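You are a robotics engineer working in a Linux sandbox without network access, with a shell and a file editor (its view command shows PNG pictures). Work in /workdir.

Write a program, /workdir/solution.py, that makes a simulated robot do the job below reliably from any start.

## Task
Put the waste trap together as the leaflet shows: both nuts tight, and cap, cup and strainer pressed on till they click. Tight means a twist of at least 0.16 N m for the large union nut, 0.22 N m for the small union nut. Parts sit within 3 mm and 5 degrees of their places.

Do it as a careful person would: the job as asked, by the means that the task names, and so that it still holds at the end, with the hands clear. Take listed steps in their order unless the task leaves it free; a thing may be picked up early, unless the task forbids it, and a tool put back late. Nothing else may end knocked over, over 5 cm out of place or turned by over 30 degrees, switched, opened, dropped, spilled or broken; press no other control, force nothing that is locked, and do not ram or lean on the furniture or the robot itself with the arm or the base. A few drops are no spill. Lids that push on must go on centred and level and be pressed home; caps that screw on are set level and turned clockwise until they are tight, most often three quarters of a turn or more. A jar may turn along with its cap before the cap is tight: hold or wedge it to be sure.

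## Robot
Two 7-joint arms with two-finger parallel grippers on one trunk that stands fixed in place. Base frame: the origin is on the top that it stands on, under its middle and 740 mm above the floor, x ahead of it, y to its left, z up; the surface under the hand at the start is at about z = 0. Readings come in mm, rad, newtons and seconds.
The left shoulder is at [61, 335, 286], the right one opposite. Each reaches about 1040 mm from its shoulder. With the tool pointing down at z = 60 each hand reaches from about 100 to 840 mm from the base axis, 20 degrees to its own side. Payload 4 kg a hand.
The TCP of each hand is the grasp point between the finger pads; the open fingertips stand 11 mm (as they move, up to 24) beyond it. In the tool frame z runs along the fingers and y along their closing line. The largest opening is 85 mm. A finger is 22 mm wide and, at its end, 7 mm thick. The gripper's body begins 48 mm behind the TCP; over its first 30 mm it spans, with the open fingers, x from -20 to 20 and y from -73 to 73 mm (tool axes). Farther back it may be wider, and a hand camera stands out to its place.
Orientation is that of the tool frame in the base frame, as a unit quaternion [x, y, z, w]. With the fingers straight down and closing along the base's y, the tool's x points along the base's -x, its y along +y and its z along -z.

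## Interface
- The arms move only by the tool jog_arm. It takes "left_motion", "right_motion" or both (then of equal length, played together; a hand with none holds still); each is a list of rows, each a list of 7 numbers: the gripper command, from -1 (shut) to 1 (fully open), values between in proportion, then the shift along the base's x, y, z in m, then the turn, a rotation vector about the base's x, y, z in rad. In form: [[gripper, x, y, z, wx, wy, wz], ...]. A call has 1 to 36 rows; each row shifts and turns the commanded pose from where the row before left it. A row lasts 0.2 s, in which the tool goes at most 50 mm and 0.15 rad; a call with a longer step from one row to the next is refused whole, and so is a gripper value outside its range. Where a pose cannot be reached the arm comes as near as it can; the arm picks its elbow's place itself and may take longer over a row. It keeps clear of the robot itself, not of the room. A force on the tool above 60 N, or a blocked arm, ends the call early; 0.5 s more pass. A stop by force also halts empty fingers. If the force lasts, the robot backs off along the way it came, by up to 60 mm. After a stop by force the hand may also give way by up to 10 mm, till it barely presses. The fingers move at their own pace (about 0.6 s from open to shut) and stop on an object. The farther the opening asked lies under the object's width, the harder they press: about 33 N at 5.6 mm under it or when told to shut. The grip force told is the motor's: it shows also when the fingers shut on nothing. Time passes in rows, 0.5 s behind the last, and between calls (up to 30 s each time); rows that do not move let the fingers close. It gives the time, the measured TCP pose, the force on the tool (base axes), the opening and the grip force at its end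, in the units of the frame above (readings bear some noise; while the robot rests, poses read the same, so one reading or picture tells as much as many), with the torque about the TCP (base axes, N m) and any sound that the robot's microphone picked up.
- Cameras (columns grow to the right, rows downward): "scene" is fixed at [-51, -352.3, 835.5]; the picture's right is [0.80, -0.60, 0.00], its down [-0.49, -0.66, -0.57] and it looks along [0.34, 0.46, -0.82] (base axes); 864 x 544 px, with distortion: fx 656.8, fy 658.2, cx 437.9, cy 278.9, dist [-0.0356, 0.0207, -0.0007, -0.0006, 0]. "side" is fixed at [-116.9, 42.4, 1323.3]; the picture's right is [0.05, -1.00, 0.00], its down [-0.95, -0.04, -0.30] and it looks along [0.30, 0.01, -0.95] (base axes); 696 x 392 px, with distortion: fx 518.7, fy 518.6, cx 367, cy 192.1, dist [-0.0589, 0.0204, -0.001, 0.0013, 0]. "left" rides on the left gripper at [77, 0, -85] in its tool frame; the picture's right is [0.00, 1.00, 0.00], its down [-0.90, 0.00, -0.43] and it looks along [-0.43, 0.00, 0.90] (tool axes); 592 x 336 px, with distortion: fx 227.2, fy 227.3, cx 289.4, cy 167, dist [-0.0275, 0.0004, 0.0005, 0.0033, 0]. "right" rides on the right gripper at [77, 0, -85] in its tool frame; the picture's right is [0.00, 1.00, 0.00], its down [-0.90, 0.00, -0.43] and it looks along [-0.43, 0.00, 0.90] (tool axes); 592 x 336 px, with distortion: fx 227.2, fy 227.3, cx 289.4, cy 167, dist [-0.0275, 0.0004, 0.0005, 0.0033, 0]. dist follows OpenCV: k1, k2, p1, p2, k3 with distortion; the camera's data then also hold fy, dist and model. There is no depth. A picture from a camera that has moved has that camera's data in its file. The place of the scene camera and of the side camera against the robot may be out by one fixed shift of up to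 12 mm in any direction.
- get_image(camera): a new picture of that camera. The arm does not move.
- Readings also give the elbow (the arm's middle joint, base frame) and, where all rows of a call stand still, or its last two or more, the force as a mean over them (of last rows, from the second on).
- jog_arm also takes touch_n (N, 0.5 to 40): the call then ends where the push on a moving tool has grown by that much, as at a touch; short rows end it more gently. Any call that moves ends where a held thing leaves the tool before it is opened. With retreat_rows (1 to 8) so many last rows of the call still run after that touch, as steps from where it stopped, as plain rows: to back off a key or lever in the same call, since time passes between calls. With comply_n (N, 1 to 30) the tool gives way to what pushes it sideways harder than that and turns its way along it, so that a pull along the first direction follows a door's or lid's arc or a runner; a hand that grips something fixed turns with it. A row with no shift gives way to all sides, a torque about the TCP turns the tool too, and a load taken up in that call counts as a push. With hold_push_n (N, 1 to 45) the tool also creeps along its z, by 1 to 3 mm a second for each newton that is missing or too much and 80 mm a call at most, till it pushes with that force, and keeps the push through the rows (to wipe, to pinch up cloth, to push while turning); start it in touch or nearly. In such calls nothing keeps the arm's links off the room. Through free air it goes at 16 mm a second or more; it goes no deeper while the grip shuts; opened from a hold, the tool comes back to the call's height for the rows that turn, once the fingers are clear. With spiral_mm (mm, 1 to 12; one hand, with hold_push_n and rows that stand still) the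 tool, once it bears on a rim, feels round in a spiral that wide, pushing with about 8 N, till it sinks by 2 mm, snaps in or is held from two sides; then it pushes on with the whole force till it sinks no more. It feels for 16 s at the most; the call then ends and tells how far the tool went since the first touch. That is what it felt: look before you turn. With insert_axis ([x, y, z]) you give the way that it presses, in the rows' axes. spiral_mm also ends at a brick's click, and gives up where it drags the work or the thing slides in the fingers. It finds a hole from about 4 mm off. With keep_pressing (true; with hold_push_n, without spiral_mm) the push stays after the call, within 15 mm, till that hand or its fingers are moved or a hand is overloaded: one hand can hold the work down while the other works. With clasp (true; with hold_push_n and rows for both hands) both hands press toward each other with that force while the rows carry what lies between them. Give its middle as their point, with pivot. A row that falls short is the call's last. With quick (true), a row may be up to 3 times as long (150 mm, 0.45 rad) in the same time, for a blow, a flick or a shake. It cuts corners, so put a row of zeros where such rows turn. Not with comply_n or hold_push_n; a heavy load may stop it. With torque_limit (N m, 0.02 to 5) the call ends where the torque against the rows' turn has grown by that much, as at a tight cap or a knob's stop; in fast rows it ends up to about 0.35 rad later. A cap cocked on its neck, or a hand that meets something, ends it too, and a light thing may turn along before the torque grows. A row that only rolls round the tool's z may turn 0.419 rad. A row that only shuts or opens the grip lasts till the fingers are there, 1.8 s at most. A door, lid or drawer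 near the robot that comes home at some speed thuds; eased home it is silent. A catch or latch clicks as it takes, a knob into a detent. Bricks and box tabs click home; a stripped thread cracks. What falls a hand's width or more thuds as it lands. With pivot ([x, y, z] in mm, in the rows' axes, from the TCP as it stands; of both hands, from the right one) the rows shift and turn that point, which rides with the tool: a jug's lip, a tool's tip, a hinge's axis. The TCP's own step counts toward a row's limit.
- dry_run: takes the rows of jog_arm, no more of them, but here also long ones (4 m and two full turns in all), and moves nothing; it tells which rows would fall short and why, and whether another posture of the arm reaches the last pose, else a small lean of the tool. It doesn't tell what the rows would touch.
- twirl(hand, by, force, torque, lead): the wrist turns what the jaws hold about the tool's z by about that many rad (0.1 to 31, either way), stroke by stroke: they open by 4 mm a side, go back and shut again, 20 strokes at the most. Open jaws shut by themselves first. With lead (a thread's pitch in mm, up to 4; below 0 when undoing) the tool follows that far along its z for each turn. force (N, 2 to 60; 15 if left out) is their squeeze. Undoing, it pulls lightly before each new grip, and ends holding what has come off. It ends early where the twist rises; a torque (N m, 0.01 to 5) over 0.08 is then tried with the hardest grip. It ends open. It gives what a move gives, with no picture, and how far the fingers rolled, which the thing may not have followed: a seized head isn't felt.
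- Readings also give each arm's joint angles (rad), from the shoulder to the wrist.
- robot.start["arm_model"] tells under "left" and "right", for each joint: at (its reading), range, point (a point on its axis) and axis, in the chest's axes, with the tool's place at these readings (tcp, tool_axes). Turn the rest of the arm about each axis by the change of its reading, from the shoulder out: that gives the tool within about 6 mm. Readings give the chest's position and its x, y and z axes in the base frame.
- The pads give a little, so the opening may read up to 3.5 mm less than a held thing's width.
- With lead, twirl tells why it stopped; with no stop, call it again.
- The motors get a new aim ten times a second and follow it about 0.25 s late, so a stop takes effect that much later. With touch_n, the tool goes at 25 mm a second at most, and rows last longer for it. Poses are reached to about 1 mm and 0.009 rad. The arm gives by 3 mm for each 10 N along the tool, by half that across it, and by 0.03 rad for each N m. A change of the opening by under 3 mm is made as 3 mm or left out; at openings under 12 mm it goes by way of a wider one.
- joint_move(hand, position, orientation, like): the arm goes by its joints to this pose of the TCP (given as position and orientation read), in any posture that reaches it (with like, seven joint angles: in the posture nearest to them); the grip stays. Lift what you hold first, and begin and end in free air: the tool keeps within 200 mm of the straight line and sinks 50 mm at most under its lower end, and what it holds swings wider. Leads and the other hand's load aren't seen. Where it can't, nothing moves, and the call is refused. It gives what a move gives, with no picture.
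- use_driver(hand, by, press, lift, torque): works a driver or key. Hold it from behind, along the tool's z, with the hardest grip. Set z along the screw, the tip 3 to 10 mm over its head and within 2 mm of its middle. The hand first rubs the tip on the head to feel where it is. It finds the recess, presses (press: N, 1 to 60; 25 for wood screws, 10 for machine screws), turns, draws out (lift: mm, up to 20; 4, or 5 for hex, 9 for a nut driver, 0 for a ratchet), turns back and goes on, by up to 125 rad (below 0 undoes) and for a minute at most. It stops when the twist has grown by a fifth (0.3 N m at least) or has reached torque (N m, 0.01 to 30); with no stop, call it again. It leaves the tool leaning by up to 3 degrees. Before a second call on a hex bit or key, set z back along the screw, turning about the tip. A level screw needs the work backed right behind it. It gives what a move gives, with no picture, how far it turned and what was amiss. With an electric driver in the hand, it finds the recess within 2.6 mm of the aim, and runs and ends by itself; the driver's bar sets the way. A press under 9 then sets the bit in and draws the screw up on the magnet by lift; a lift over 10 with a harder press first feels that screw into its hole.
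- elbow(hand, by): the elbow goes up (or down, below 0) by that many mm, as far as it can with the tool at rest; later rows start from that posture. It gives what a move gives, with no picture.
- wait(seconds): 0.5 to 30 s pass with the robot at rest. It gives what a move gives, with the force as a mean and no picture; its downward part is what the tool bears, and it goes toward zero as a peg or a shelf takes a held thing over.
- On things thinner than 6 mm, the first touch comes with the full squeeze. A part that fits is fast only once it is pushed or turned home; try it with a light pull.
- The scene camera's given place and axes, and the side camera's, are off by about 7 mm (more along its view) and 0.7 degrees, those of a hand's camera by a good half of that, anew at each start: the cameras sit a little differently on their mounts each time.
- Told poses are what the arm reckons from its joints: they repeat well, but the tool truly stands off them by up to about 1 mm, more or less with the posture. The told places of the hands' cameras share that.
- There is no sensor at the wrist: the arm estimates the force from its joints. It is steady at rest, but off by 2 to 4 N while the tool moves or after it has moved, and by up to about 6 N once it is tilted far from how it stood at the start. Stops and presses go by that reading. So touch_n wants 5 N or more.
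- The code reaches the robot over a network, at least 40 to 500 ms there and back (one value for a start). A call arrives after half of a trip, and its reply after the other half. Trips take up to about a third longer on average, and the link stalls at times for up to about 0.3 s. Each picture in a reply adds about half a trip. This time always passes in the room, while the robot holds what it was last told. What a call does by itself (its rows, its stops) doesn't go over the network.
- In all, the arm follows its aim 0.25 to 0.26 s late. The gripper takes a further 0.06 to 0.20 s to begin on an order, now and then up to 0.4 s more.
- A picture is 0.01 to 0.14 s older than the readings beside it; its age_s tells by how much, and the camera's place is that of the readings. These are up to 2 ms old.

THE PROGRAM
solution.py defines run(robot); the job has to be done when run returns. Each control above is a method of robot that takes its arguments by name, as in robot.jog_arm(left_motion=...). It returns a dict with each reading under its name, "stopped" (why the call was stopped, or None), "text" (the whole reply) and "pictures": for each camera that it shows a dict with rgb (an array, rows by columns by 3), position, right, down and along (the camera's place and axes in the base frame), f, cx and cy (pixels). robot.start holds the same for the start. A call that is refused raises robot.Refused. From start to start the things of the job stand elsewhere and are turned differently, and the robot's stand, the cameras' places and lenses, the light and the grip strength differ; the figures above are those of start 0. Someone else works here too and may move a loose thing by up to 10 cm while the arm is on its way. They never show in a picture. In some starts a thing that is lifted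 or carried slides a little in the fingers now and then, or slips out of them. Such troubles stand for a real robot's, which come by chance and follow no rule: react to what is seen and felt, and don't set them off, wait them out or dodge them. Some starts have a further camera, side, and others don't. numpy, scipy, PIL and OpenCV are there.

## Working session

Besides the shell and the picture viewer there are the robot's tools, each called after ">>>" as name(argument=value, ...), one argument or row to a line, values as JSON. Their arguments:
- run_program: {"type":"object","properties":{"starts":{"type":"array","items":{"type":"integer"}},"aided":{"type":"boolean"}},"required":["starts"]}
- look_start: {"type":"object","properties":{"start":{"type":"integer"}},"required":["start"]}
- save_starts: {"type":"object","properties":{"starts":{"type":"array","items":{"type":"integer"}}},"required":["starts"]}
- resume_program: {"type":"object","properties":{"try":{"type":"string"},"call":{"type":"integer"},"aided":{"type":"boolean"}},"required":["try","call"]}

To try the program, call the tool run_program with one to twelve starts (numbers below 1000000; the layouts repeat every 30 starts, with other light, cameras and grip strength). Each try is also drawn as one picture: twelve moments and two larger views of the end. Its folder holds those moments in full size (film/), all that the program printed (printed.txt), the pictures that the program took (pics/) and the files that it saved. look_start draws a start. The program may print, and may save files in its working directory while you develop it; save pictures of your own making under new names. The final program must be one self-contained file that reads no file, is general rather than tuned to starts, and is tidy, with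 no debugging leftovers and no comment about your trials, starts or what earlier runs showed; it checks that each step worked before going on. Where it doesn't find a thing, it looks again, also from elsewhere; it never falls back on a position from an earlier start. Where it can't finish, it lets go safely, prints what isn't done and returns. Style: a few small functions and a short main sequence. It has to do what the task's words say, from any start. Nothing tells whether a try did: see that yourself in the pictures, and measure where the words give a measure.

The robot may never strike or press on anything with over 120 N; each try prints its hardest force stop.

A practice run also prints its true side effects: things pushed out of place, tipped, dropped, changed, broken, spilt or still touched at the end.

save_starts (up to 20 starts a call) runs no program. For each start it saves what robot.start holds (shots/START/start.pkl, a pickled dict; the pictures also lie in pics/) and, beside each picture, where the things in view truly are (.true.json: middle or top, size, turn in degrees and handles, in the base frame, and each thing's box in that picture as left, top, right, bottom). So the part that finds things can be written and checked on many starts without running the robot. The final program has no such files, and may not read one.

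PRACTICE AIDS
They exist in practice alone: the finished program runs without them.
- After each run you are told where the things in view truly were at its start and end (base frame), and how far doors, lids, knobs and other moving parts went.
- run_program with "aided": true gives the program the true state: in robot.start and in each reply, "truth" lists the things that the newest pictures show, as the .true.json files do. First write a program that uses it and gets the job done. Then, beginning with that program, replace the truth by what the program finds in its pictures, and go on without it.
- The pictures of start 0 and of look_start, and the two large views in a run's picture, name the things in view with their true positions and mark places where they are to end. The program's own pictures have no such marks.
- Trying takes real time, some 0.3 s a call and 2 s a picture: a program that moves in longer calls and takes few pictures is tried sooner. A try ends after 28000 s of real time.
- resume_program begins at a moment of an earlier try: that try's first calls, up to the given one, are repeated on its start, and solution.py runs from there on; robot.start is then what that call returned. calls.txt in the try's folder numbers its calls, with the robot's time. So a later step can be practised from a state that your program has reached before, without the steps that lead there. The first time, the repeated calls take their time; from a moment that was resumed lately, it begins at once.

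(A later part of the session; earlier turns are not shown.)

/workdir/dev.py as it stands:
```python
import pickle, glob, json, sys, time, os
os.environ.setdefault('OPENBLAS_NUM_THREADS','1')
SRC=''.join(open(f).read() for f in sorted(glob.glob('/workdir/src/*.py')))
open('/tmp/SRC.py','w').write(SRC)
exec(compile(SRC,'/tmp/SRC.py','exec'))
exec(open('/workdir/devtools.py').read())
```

>>> run_program(
  starts=[30,42,41,38],
  aided=true,
)

```text
start 30: the program ran to its end; ended at 439 s after 187 calls; force stops 0; side effects: none; picture: runs/027_start30/film.png
truly, at the start (base frame, mm): bottle trap middle [276.0, 46.0, 61.0], turned 95.0 degrees; tail pipe middle [408.0, 142.0, 51.0], turned 115.0 degrees; hose tail middle [438.0, 7.0, 39.0], turned -130.0 degrees; large sealing ring middle [290.0, 240.0, 13.0], turned -90.0 degrees; small sealing ring middle [402.0, -148.0, 13.0], turned -175.0 degrees; sink gasket middle [255.0, 315.0, 19.0], turned -90.0 degrees; large union nut middle [215.0, 240.0, 22.0], turned -90.0 degrees; small union nut middle [167.0, -90.0, 22.0], turned -18.0 degrees; blanking cap middle [251.0, -172.0, 17.0], turned 20.0 degrees; waste cup middle [401.0, 358.0, 32.0], turned 136.0 degrees; sink strainer middle [318.0, -174.0, 27.0], turned -174.0 degrees; waste trap leaflet middle [565.0, 80.0, 133.0], turned -90.0 degrees; green work board middle [295.0, 80.0, 12.0], turned -90.0 degrees
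truly, at the end (base frame, mm): bottle trap middle [280.0, 46.0, 61.0], turned 93.0 degrees; tail pipe middle [284.0, 1.0, 131.0], turned 114.0 degrees; hose tail middle [278.0, 100.0, 127.0], turned -97.0 degrees; large sealing ring middle [282.0, 0.0, 171.0], turned -105.0 degrees; small sealing ring middle [278.0, 100.0, 118.0], turned -142.0 degrees; sink gasket middle [257.0, 314.0, 19.0], turned -90.0 degrees; large union nut middle [217.0, 239.0, 22.0], turned -90.0 degrees; small union nut middle [168.0, -92.0, 22.0], turned -18.0 degrees; blanking cap middle [252.0, -174.0, 17.0], turned 19.0 degrees; waste cup middle [404.0, 356.0, 32.0], turned 135.0 degrees; sink strainer middle [319.0, -176.0, 27.0], turned -174.0 degrees; tea towel middle [499.0, 754.0, 19.0], its own corners [[497.0, 874.0, 1.0], [452.0, 782.0, 1.0], [536.0, 627.0, 1.0], [449.0, 702.0, 21.0]], 20% lying open
hose tail: it does not go on
not done: ['large sealing ring', 'large union nut', 'small union nut', 'blanking cap', 'waste cup', 'sink gasket', 'sink strainer']
sim 439.1 real 983 cpu 44 views 62

start 42: the program ran to its end; ended at 299 s after 141 calls; force stops 0; side effects: none; picture: runs/027_start42/film.png
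truly, at the start (base frame, mm): bottle trap middle [250.0, 8.0, 61.0], turned -12.0 degrees; tail pipe middle [404.0, 83.0, 51.0], turned 34.0 degrees; hose tail middle [401.0, -128.0, 47.0], turned 108.0 degrees; large sealing ring middle [290.0, 140.0, 13.0], turned -90.0 degrees; small sealing ring middle [237.0, -189.0, 13.0], turned -36.0 degrees; sink gasket middle [255.0, 215.0, 19.0], turned -90.0 degrees; large union nut middle [215.0, 140.0, 22.0], turned -90.0 degrees; small union nut middle [155.0, -174.0, 19.0], turned -55.0 degrees; blanking cap middle [328.0, -171.0, 17.0], turned 24.0 degrees; waste cup middle [405.0, 210.0, 32.0], turned -3.0 degrees; sink strainer middle [384.0, -273.0, 27.0], turned 148.0 degrees; waste trap leaflet middle [564.0, -69.0, 133.0], turned -91.0 degrees; green work board middle [295.0, -20.0, 12.0], turned -90.0 degrees
truly, at the end (base frame, mm): bottle trap middle [250.0, 8.0, 61.0], turned -12.0 degrees; tail pipe middle [206.0, 16.0, 131.0], turned 48.0 degrees; hose tail middle [304.0, -5.0, 127.0], turned 132.0 degrees; large sealing ring middle [290.0, 140.0, 13.0], turned -90.0 degrees; small sealing ring middle [300.0, -1.0, 162.0], turned 10.0 degrees; sink gasket middle [255.0, 215.0, 19.0], turned -90.0 degrees; large union nut middle [215.0, 140.0, 22.0], turned -90.0 degrees; small union nut middle [155.0, -174.0, 19.0], turned -55.0 degrees; blanking cap middle [328.0, -171.0, 17.0], turned 24.0 degrees; waste cup middle [405.0, 210.0, 32.0], turned -3.0 degrees; sink strainer middle [384.0, -273.0, 27.0], turned 148.0 degrees; tea towel middle [499.0, 654.0, 19.0], its own corners [[498.0, 774.0, 1.0], [452.0, 682.0, 1.0], [536.0, 527.0, 1.0], [449.0, 602.0, 21.0]], 20% lying open
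not done: ['small sealing ring', 'large sealing ring', 'large union nut', 'small union nut', 'blanking cap', 'waste cup', 'sink gasket', 'sink strainer']
sim 298.6 real 597 cpu 39 views 50

start 41: the program ran to its end; ended at 830 s after 311 calls; force stops 0; side effects: none; picture: runs/027_start41/film.png
truly, at the start (base frame, mm): bottle trap middle [369.0, 38.0, 61.0], turned -78.0 degrees; tail pipe middle [507.0, 239.0, 40.0], turned -115.0 degrees; hose tail middle [507.0, -145.0, 31.0], turned -132.0 degrees; large sealing ring middle [340.0, 190.0, 13.0], turned -90.0 degrees; small sealing ring middle [245.0, -100.0, 13.0], turned 4.0 degrees; sink gasket middle [305.0, 265.0, 19.0], turned -90.0 degrees; large union nut middle [265.0, 190.0, 22.0], turned -90.0 degrees; small union nut middle [202.0, -166.0, 18.0], turned 79.0 degrees; blanking cap middle [335.0, -173.0, 17.0], turned 140.0 degrees; waste cup middle [389.0, 279.0, 32.0], turned 77.0 degrees; sink strainer middle [316.0, -264.0, 23.0], turned 102.0 degrees; green work board middle [345.0, 30.0, 12.0], turned -90.0 degrees; waste trap leaflet middle [615.0, 30.0, 133.0], turned -90.0 degrees
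truly, at the end (base frame, mm): bottle trap middle [368.0, 36.0, 61.0], turned -78.0 degrees; tail pipe middle [358.0, 80.0, 131.0], turned -97.0 degrees; hose tail middle [378.0, -18.0, 127.0], turned -114.0 degrees; large sealing ring middle [358.0, 81.0, 118.0], turned -97.0 degrees; small sealing ring middle [378.0, -17.0, 117.0], turned 20.0 degrees; sink gasket middle [305.0, 263.0, 19.0], turned -90.0 degrees; large union nut middle [358.0, 80.0, 113.0], turned -108.0 degrees; small union nut middle [379.0, -18.0, 112.0], turned 114.0 degrees; blanking cap middle [379.0, -18.0, 160.0], turned 156.0 degrees; waste cup middle [358.0, 80.0, 179.0], turned 48.0 degrees; sink strainer middle [316.0, -266.0, 24.0], turned 102.0 degrees; tea towel middle [549.0, 704.0, 19.0], its own corners [[548.0, 824.0, 1.0], [502.0, 732.0, 1.0], [586.0, 577.0, 1.0], [499.0, 652.0, 21.0]], 20% lying open
waste cup: the part slipped out of the fingers
waste cup: the part slipped out of the fingers
waste cup: the part slipped out of the fingers
waste cup: the part slipped out of the fingers
not done: ['waste cup', 'sink gasket', 'sink strainer']
sim 830.2 real 1802 cpu 70 views 100

start 38: the program ran to its end; ended at 399 s after 198 calls; force stops 0; side effects: none; picture: runs/027_start38/film.png
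truly, at the start (base frame, mm): bottle trap middle [300.0, 75.0, 61.0], turned 173.0 degrees; tail pipe middle [466.0, 251.0, 51.0], turned 131.0 degrees; hose tail middle [454.0, -22.0, 47.0], turned 46.0 degrees; large sealing ring middle [373.0, 243.0, 13.0], turned -88.0 degrees; small sealing ring middle [339.0, -52.0, 13.0], turned -146.0 degrees; sink gasket middle [303.0, 321.0, 19.0], turned -88.0 degrees; large union nut middle [265.0, 245.0, 22.0], turned -88.0 degrees; small union nut middle [367.0, -114.0, 22.0], turned 102.0 degrees; blanking cap middle [240.0, -127.0, 17.0], turned 37.0 degrees; waste cup middle [394.0, 410.0, 26.0], turned -57.0 degrees; sink strainer middle [412.0, -202.0, 24.0], turned 57.0 degrees; waste trap leaflet middle [611.0, 60.0, 133.0], turned -89.0 degrees; green work board middle [349.0, 88.0, 12.0], turned -88.0 degrees
truly, at the end (base frame, mm): bottle trap middle [300.0, 75.0, 61.0], turned 173.0 degrees; tail pipe middle [345.0, 71.0, 131.0], turned 129.0 degrees; hose tail middle [246.0, 83.0, 127.0], turned 84.0 degrees; large sealing ring middle [344.0, 69.0, 171.0], turned -110.0 degrees; small sealing ring middle [246.0, 83.0, 118.0], turned -118.0 degrees; sink gasket middle [303.0, 321.0, 19.0], turned -88.0 degrees; large union nut middle [265.0, 245.0, 22.0], turned -88.0 degrees; small union nut middle [302.0, -132.0, 22.0], turned 102.0 degrees; blanking cap middle [240.0, -127.0, 17.0], turned 37.0 degrees; waste cup middle [394.0, 410.0, 26.0], turned -57.0 degrees; sink strainer middle [412.0, -202.0, 24.0], turned 57.0 degrees
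small sealing ring: the part slipped out of the fingers
not done: ['large sealing ring', 'large union nut', 'small union nut', 'blanking cap', 'waste cup', 'sink gasket', 'sink strainer']
sim 399.2 real 787 cpu 49 views 70
```

```bash
cd /workdir; ls; wc -l src/*.py; cat solution.py; cat hooks.py
```

```text
__pycache__
col.py
dev.py
devtools.py
dims.py
ed.py
hooks.py
kin.py
lg
lib0.py
lib1.py
lib2.py
m1.py
m2.py
m3.py
meas.py
parts.pkl
pics
runs
scene.pkl
shots
show.py
solution.py
src
start0
t1.py
t2.py
t3.py
t4.py
t5.py
truth0.json
v
vw.py
wrapper.py
  207 src/a_geometry.py
  130 src/b_things.py
  300 src/c_vision.py
  148 src/d_arm.py
  163 src/e_scene.py
  103 src/f_plan.py
  219 src/g_job.py
 1270 total
exec(open('/workdir/dev.py').read().replace("/tmp/SRC.py","SRC.py"))
exec(open('/workdir/hooks.py').read())
TRIES=4
import functools, traceback, inspect as _inspect
_LOG=open('log.txt','w',buffering=1); _PK=open('views.pkl','wb'); _S=dict(t=0,stack=[],n=0,truth={},scene=None,part=None,calls=0)
def log(*a): print(f"{_S['t']:6.1f}",' '*len(_S['stack']),*a,file=_LOG)
def _fmt(x):
    if isinstance(x,Part): return NAME[x]
    if isinstance(x,Body): return f'<{x.centre.round(1)} t{tiltof(x)}>'
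    if isinstance(x,Grasp): return f'G({x.arm.side} {x.position.round(1)} slant {np.degrees(angle_between(x.rotation[:,2],-Z)):.0f} open {x.opening:.0f} {x.arm.postures(x.position[None],x.rotation[None])[0]})'
    if isinstance(x,(tuple,)): return '('+', '.join(map(_fmt,x))+')'
    if isinstance(x,(float,np.floating)): return f'{x:.2f}'
    if isinstance(x,(bool,np.bool_,int,str)): return str(x)
    if isinstance(x,np.ndarray) and x.size<=9: return str(x.round(1).ravel())
    if isinstance(x,dict): return '{'+', '.join(f'{_fmt(k)}:{_fmt(v)}' for k,v in x.items())+'}'
    return ''
def _save(sc,part):
    pose=lambda b:(b.centre,b.rotation)
    pickle.dump(dict(trap=pose(sc.trap),props=[pose(b) for b in sc.props],loose={NAME[p]:pose(b) for p,b in sc.loose.items()},done=[NAME[p] for p in sc.done],mounts=[a.mount for a in sc.arms],arm=sc.arms.index(sc.arm)),open(f'state_{NAME[part]}.pkl','wb'))
def restore(robot,run,name):
    d=pickle.load(open(f'/workdir/runs/{run}/state_{name}.pkl','rb')); robot.start=robot.wait(seconds=0.5); sc=Scene(robot)
    sc.trap=TRAP.at(*d['trap']); sc.props=[B.at(*x) for B,x in zip((BOARD,LEAFLET),d['props'])]; sc.arm=sc.arms[d['arm']]
    for a,m in zip(sc.arms,d['mounts']): a.mount[:]=m
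    for n in d['done']: sc.loose[SHORT[n]]=0; sc.finish(SHORT[n])
    sc.loose={SHORT[n]:SHORT[n].model.at(*x) for n,x in d['loose'].items()}
    return sc
def resume(robot,run,name,last='strainer'):
    sc=restore(robot,run,name)
    for p in PARTS[PARTS.index(SHORT[name]):PARTS.index(SHORT[last])+1]:
        if not install(sc,p): break
    sc.use(None); print('done',[NAME[p] for p in sc.done])
def _wrap(f,name,enter=True):
    @functools.wraps(f)
    def g(*a,**k):
        for x in a:
            if isinstance(x,Scene): _S['scene']=x
            if isinstance(x,Part) and name=='install': _S['part']=x; _save(_S['scene'],x)
        if enter: log('>',name,*[s for s in map(_fmt,a) if s],f"[call {_S['calls']}]")
        _S['stack'].append(name)
        try: r=f(*a,**k)
        except Mishap as e: _S['stack'].pop(); log('!',name,e.args[0]); raise
        _S['stack'].pop()
        if _fmt(r): log('<',name,_fmt(r))
        return r
    return g
for _n in 'install advance recover pick_up put_on set_down line_up lower press screw take_off'.split():
    if _n in globals(): globals()[_n]=_wrap(globals()[_n],_n)
for _n in 'plan_grasp find_parts agreement plan_parking seated engaged'.split():
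    if _n in globals(): globals()[_n]=_wrap(globals()[_n],_n,False)
for _n in 'survey search calibrate confirm inspect track_trap'.split(): setattr(Scene,_n,_wrap(getattr(Scene,_n),_n))
Scene.offset=_wrap(Scene.offset,'offset',False)
_refine=refine
def refine(views,body,twists,spread,others=(),mount=None,search=True):
    r,q=_refine(views,body,twists,spread,others,mount,search)
    if 'find_parts' not in _S['stack'] and search:
        log(f'refine v{[v.n for v in views][-4:]} solids {len(body.solids)} {_fmt(r)} d{(r.centre-body.centre).round(1)} rot{np.degrees(turns_between(body.rotation,r.rotation)).round(1)} q {q:.2f}','' if mount is None else mount*[1,1,1,57,57,57])
        pickle.dump(('fit',[v.n for v in views],list(_S['stack']),_S['part'] and NAME[_S['part']],len(body.solids),r.centre,r.rotation,q),_PK); _PK.flush()
    return r,q
_note=Arm.note
def _note2(self,reply):
    _note(self,reply); _S['t']=reply['time_s']; _S['reply']=reply; _S['calls']+=reply['time_s']>0
    if reply['time_s']>0 and not reply.get('pictures'):
        extra=[l[:160] for l in reply['text'].split('\n') if not l.startswith(('left_','right_','time_s','chest','left joints','right joints','truth','stops so far'))]
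        log('.',self.side[0],self.position,'f',self.force,'w',self.opening,self.squeeze,'q3 %.1f q7 %.1f'%(self.joints[2],self.joints[6]),extra or '')
    return reply
Arm.note=_note2
_look=Arm.look
def _look2(self):
    rb=self.robot
    class P:
        def get_image(_,**k): _S['reply']=rb.get_image(**k); _S['calls']+=1; return _S['reply']
    self.robot=P(); v=_look(self); self.robot=rb; v.n=_S['n']; _S['n']+=1; r=_S['reply']; T={t['name']:t for t in r.get('truth',[])}; _S['truth'].update(T)
    pickle.dump(('view',dict(n=v.n,tag=list(_S['stack']),part=_S['part'] and NAME[_S['part']],side=self.side,pic=r['pictures'][self.side],P=self.position,R=self.rotation,w=self.opening,truth=T,mount=self.mount.copy())),_PK); _PK.flush()
    t=_S['part'] and T.get(_S['part'].name); tr=T.get('bottle trap')
    log('view',v.n,t and (t['centre'],t['tilt']) or '',tr and ('trap',true_trap(tr).centre.round(1),tr['yaw']) or '')
    return v
Arm.look=_look2
_run=run
def run(robot):
    t=time.time()
    try: (globals().get('experiment') or _run)(robot)
    except Exception: log(traceback.format_exc()); print(traceback.format_exc()[-500:])
    print('sim',_S['t'],'real',round(time.time()-t),'cpu',round(time.process_time()),'views',_S['n'])
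```

```bash
cd /workdir; cat src/b_things.py src/g_job.py
```

```text
# ---------------------------------------------------------------- the things of the job

LEVELS = np.array([0, 8, 16])  # the table, the board, and the trap's plate or the gasket's pedestal
LEAN = np.radians(63)
FURNITURE = Body([solid(Box(2000, 3000, 100), (0, 0, -50)), solid(Box(220, 110, 900), (-20, 0, 450)),
                  solid(Box(120, 120, 360), (60, 335, 180)), solid(Box(120, 120, 360), (60, -335, 180))])
BOARD = Body([solid(Box(260, 560, 8), (0, 0, 4)), solid(rod(27, 8), (-40, 235, 12)),
              solid(rod(11, 16), (70, 160, 16)), solid(tube(11, 14, 12), (70, -160, 14))], seen=1)
LEAFLET = Body([solid(Box(297, 420, 4), (69, 0, 133), -LEAN * Y),
                solid(Box(180, 420, 8), (96, 0, 0))], seen=1)
TRAP = Body([
    solid(tube(16.3, 21, 25), (0, 0, 100.5)),
    solid(tube(10.7, 15.7, 25), (100, 0, 100.5)),
    solid(rod(16.1, 36), (0, 44, 71), np.pi / 2 * X),
    solid(Box(200, 120, 8), (45, 0, 12)),
    solid(Round([(0, 0), (32, 0), (32, 68), (25.8, 74), (20, 72), (0, 72)]), (0, 0, 52)),
    solid(rod(12.5, 84), (70, 0, 60), np.pi / 2 * Y),
    solid(rod(15, 34), (100, 0, 71))], seen=5)


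def fingertip(opening):
    """How far the fingertips stand beyond the TCP."""
    return np.sqrt(57.15 ** 2 - (opening / 2 - 5.3) ** 2) - 32.4


def gripper(opening):
    """The solids of the hand in its tool frame: two pads, the links behind them and the body."""
    def link(a, b, width, thickness):
        (y, z), (dy, dz) = np.add(a, b) / 2, np.subtract(b, a)
        return [solid(Box(width, thickness, np.hypot(dy, dz)), (0, side * y, z), -side * np.arctan2(dy, dz) * X)
                for side in (1, -1)]

    face, tip = opening / 2, fingertip(opening)
    knuckle = np.array([face + 7.5, tip - 44.5])
    crank = np.arctan2(knuckle[1] + 77.5, knuckle[0] - 13.2) - 0.99
    driver = (30.6 + 31.7 * np.cos(crank), -83.5 + 31.7 * np.sin(crank))
    return (link((face + 3.6, tip - 37.5), (face + 3.6, tip), 22, 7.2)
            + link((face + 11, tip - 46), (face + 9, tip - 18), 24, 12)
            + link((13.2, -77.5), knuckle + unit(knuckle - [13.2, -77.5]) * 5, 39, 12)
            + link(knuckle, knuckle + [22, -8], 28, 14)
            + link(driver, knuckle + [18, -6.5], 28, 12)
            + link((30.6, -83.5), driver, 28, 14)
            + [solid(Box(44, 60, 40), (0, 0, -83)), solid(Box(90, 84, 100), (-10, 0, -133))])


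CAMERA = np.array([77, 0, -85])
CAMERA_AND_WRIST = [solid(Box(36, 28, 31), (80, 0, -104)), solid(Box(60, 94, 30), (55, 0, -153)),
                    solid(Box(96, 96, 180), (0, 0, -270))]


@lru_cache
def hand_points(opening):
    """Points all over the hand, in its tool frame."""
    return np.vstack([shape.surface() @ axes.T + offset for shape, offset, axes in gripper(opening) + CAMERA_AND_WRIST])


class Part:
    """A round part.

    seat: where its centre ends, along the trap and above the table.
    grips: (height above its lower end, width, how far past that the fingertips go, how far off its axis).
    travel: how far it goes from where it rests, when set on loosely, to its seat.
    push: the opening at which the fingertips bear on it, and the height at which they do.
    """

    def __init__(self, name, profile, seat, grips, push=None, travel=0, colour='neutral', squash=1):
        self.name, self.colour, self.grips, self.push, self.travel = name, colour, grips, push, travel
        self.squash = squash
        self.seat = np.array([seat[0], 0, seat[1]])
        self.shape = Round(profile)
        self.model = Body([solid(self.shape)])
        outer = cv2.convexHull(np.float32(profile + [(0, z) for _, z in profile]))[:, 0]
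        extent = np.full(3, self.shape.reach + 8)
        self.template = template_of(self.model, Round(outer), -extent, extent, 4, 80)
        self.inside = self.template[0][self.template[1] > 0]
        self.looks = np.array([self.look(slant) for slant in np.linspace(0.02, np.pi - 0.02, 25)], np.float32)
        self.reversible = len(profile) == 4

    def look(self, slant):
        """Points and tangents of the outline that shows from that angle to the axis."""
        eye = 250 * np.array([np.sin(slant), 0, np.cos(slant)])
        points, tangents = self.model.outline(eye)
        length = np.cumsum(norm(np.cross(tangents, unit(eye))) * ~hidden(eye, points, [self.model]))
        chosen = np.searchsorted(length, (np.arange(60) + 0.5) / 60 * length[-1])
        return np.vstack([points[chosen], points[chosen] + 0.5 * tangents[chosen]])

    def at(self, centre, axis=Z):
        return self.model.at(centre, turn(swing(Z, axis)))

    def depth(self, axes):
        """How far the lowest point lies under the centre."""
        upright = np.asarray(axes)[..., 2:]
        radii, heights = self.shape.profile.T
        return (radii * np.sqrt(np.maximum(1 - upright ** 2, 0)) - heights * upright).max(-1)

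    def settled(self, body):
        """The measured pose, set exactly on end where the part stands level on a known surface."""
        axis = -body.axis if self.reversible and body.axis[2] < 0 else body.axis
        misses = LEVELS + self.shape.half - body.centre[2]
        if abs(axis[2]) > 0.993 and abs(misses).min() < 3:
            return self.at(body.centre + misses[abs(misses).argmin()] * Z, np.sign(axis[2]) * Z)
        return self.at(body.centre, axis)


HOSE = Part('hose tail', [(6, 0), (10.5, 0), (10.5, 56), (9, 57), (9, 78), (6, 78)],
            (100, 127), [(45, 21, 14, 0)], (0, 78))
PIPE = Part('tail pipe', [(14, 0), (16, 0), (16, 85), (14, 85)],
            (0, 130.5), [(50, 32, 14, 0)], (23, 85))
RED = Part('small sealing ring', [(11, 0), (15, 0), (15, 9), (11, 9)],
           (100, 117.5), [(4.5, 30, 3, 0)], (24, 9), 53, 'red', 0.48)
BLUE = Part('large sealing ring', [(16.5, 0), (20.5, 0), (20.5, 9), (16.5, 9)],
            (0, 117.5), [(4.5, 41, 3, 0)], (35, 9), 60, 'blue', 0.47)
LARGE_NUT = Part('large union nut', [(21.5, 0), (25.7, 0), (25.7, 27), (16.7, 27), (16.7, 23), (21.5, 23)],
                 (0, 113), [(19, 52.8, 9, 0)], travel=5.5)
SMALL_NUT = Part('small union nut', [(16, 0), (20.3, 0), (20.3, 27), (11.2, 27), (11.2, 23), (16, 23)],
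                 (100, 112), [(19, 41.6, 9, 0)], travel=6.5)
CAP = Part('blanking cap', [(9.4, 0), (13, 0), (13, 18), (0, 18), (0, 15), (9.4, 15)],
           (100, 160), [(12, 26, 6, 0)], (0, 18), travel=1)
CUP = Part('waste cup', [(16.3, 0), (19.6, 0), (19.6, 18), (29, 28), (29, 45), (22, 45), (22, 48), (20, 48), (20, 28),
                         (14, 22), (14, 18), (16.3, 18)],
           (0, 179), [(38, 58, 7, 0)], (47, 45), travel=1.4)
GASKET = Part('sink gasket', [(22.5, 0), (29, 0), (29, 5), (22.5, 5)],
              (0, 202.5), [(2.5, 9.4, 0.5, 24.3)], (47, 5), 1)
STRAINER = Part('sink strainer', [(17, 0), (18.5, 0), (18.5, 16), (30, 16), (30, 18), (4, 18), (4, 22), (7.4, 22), (7.4, 38),
                                  (0, 38), (0, 16), (17, 16)],
                (0, 209), [(29, 14.8, 9, 0)], (0, 38), travel=1)
PARTS = HOSE, PIPE, RED, BLUE, LARGE_NUT, SMALL_NUT, CAP, CUP, GASKET, STRAINER
NUTS, RINGS, CLICKING = (LARGE_NUT, SMALL_NUT), (RED, BLUE), (CAP, CUP, STRAINER)


# ---------------------------------------------------------------- the steps

TRIES = 8


def pick_up(scene, part):
    scene.use(plan_grasp(scene, part).arm)
    views = scene.look_round(scene.loose[part].centre, 2, 70, part)
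    scene.confirm(part, views)
    grasp = plan_grasp(scene, part)
    arm, planned = grasp.arm, scene.loose[part]
    scene.use(arm)
    arm.travel(grasp.position - APPROACH * grasp.rotation[:, 2], grasp.rotation, scene.obstacles(), grasp.opening)
    scene.confirm(part, views + [arm.look()])
    body = scene.loose[part]
    position = grasp.position + body.centre - planned.centre
    arm.settle(position - APPROACH * grasp.rotation[:, 2], grasp.rotation)
    arm.shift(position - arm.position, step=5, touch_n=7)
    if norm(position - arm.position) > 3:
        raise Mishap('the fingers met something on their way', body.centre)
    arm.grip(0)
    arm.loose_opening = grasp.width + 12
    if abs(arm.opening - grasp.width * part.squash) > 4:
        raise Mishap('the fingers did not close on it', body.centre)
    del scene.loose[part]
    arm.held = body.at((body.centre - grasp.position - body.centre + planned.centre) @ grasp.rotation, grasp.rotation.T @ body.rotation)
    arm.shift(25 * Z, step=10)


def let_go(arm):
    arm.held = None
    arm.grip(max(arm.opening, arm.loose_opening))
    arm.shift(-30 * arm.rotation[:, 2])


def set_down(scene, part):
    arm = scene.arm
    position, rotation = plan_parking(scene, part, arm.loose_opening)
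    arm.travel(position + 30 * Z, rotation, scene.obstacles())
    arm.shift(-45 * Z, step=4, touch_n=5)
    scene.loose[part] = part.settled(arm.load())
    let_go(arm)


def measure_load(scene, view):
    """Measures how the part lies in the fingers."""
    arm = scene.arm
    twists = np.kron(np.eye(2), arm.rotation.T)[:5]
    body, quality = refine([view], arm.load(), twists, [2, 0.8, 3, 0.03, 0.08])
    if quality < 0.25:
        raise Mishap('it does not lie in the fingers as it should')
    arm.held = body.at((body.centre - arm.position) @ arm.rotation, arm.rotation.T @ body.rotation)


def line_up(scene, part):
    """Brings the held part upright over its seat, by views that show both."""
    arm = scene.arm
    for _ in range(4):
        view = arm.look()
        if part not in RINGS:
            measure_load(scene, view)
        scene.track_trap([view], [arm.load()])
        tilt = swing(arm.load().axis, Z)
        rotation = turn(tilt * (norm(tilt) > 0.035)) @ arm.rotation
        position = scene.seat(part).centre + hover_height(scene, part) * Z - rotation @ arm.held.centre
        error = norm((position - arm.position)[:2])
        if error > 15:
            arm.travel(position, rotation, scene.obstacles())
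        arm.settle(position, rotation)
        if error < 2 and norm(tilt) < 0.06:
            return
    raise Mishap('it does not line up with its seat')


def lower(scene, part):
    """Lowers the held part to where it rests, feeling round for the way where it is held up."""
    arm = scene.arm

    def left():
        return arm.load().centre[2] - part.seat[2] - part.travel

    if part in (*RINGS, GASKET):
        above = scene.seat(part).centre + (part.travel + 6) * Z
        arm.shift(-(left() - 6) * Z, step=5, touch_n=6)
        arm.settle(arm.position + above - arm.load().centre, arm.rotation, 0.6)
        arm.shift(-10 * Z, step=2, touch_n=4)
        return True
    for _ in range(3):
        arm.shift(-(left() + 1.5) * Z, step=5, touch_n=6)
        if left() < 3:
            return True
        arm.jog([0 * Z] * 2, [0 * Z] * 2, hold_push_n=10, spiral_mm=4, insert_axis=[0, 0, -1])
    return left() < 3


def put_on(scene, part):
    """Takes the held part to the trap, or sets it down for a better grasp. Tells whether it is on the trap."""
    arm = scene.arm
    cost, position, rotation = plan_placing(scene, arm, part, arm.held, arm.loose_opening)
    if cost == np.inf:
        set_down(scene, part)
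        return False
    arm.travel(position + (hover_height(scene, part) - part.travel) * Z, rotation, scene.obstacles())
    line_up(scene, part)
    arm.sounds.clear()
    if not lower(scene, part):
        raise Mishap('it does not go on')
    scene.loose[part] = arm.load()
    let_go(arm)
    return True


def reach_down(scene, part, opening, tips):
    """Brings the upright hand down the part's axis until the fingertips touch or are at that height."""
    arm = scene.arm
    goal = np.r_[scene.seat(part).centre[:2], tips + fingertip(opening)]
    rise = max(scene.top(), scene.loose[part].centre[2] + part.shape.reach) + 12 - tips
    cost, position, rotation = best_pose(arm, np.tile(goal, (len(HEADINGS), 1)), upright_tool(HEADINGS), opening,
                                         [FURNITURE, *scene.clutter(part)], rise)
    if cost == np.inf:
        raise Mishap('the hand cannot get over it')
    arm.travel(position + rise * Z, rotation, scene.obstacles(), opening)
    arm.settle(position + rise * Z, rotation)
    arm.shift(-rise * Z, step=5, touch_n=6)
    return rise


def press(scene, part):
    """Pushes the part home with the fingertips."""
    arm, (opening, height) = scene.arm, part.push
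    rise = reach_down(scene, part, opening, part.seat[2] - part.shape.half + height - 1)
    arm.jog([0 * Z] * 10, [0 * Z] * 10, hold_push_n=34 if part in CLICKING else 8)
    arm.shift(rise * Z)
    return part not in CLICKING or any('snap' in sound or 'click' in sound for sound in arm.sounds)


def screw(scene, part):
    """Turns the nut clockwise until it is tight."""
    arm, (height, width, beyond, _) = scene.arm, part.grips[0]
    bottom = scene.loose[part].centre[2] - part.shape.half
    rise = reach_down(scene, part, width + 10, bottom + height - beyond + 1)
    tight = False
    for _ in range(3):
        if not tight:
            reply = arm.note(arm.robot.twirl(hand=arm.side, by=15, force=15, torque=0.35, lead=2.5))
            tight = 'torque asked' in reply['text']
    arm.asked = width + 10
    arm.shift(rise * Z)
    return tight


def engaged(scene, part):
    """Whether the part is so far onto its place that pushing or turning takes it home."""
    beside, above, tilt = scene.offset(part)
    return beside < 5 and (above < 9 and tilt < 0.1 or part in (*RINGS, GASKET))


def seated(scene, part):
    beside, above, tilt = scene.offset(part)
    return np.hypot(beside, above) < 2.2 and tilt < 0.07


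def advance(scene, part):
    """Takes a part as far toward its seat as it goes in one try."""
    if part not in scene.loose:
        scene.survey(RANDOM.uniform([-40, -40, 0], [0, 80, 60]))
    if part not in scene.loose:
        raise Mishap('it is nowhere to be seen')
    fresh = not engaged(scene, part)
    if fresh:
        pick_up(scene, part)
        if not put_on(scene, part):
            return
    fast = screw(scene, part) if part in NUTS else press(scene, part) if part in CLICKING or not fresh else True
    scene.inspect(part)
    if fast and seated(scene, part):
        scene.finish(part)


def recover(scene, part, mishap):
    """Frees the hand and looks afresh at where things went wrong."""
    arm = scene.arm
    place = mishap.args[1] if len(mishap.args) > 1 else arm.position
    if arm.held:
        arm.shift(max(0, scene.seat(part).centre[2] + hover_height(scene, part) - arm.load().centre[2]) * Z)
        set_down(scene, part)
    else:
        let_go(arm)
        scene.search(place)


def install(scene, part):
    mishap = None
    for _ in range(TRIES):
        try:
            if mishap:
                recover(scene, part, mishap)
            mishap = None
            advance(scene, part)
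        except Mishap as trouble:
            mishap = trouble
            print(f'{part.name}: {mishap.args[0]}')
        if part in scene.done:
            return True
    return False


def run(robot):
    scene = Scene(robot)
    for arm in scene.arms:
        arm.unfold(*arm.parking())
    scene.survey()
    for part in PARTS:
        if not install(scene, part):
            break
    scene.use(None)
    print('not done:', [part.name for part in PARTS if part not in scene.done])
```

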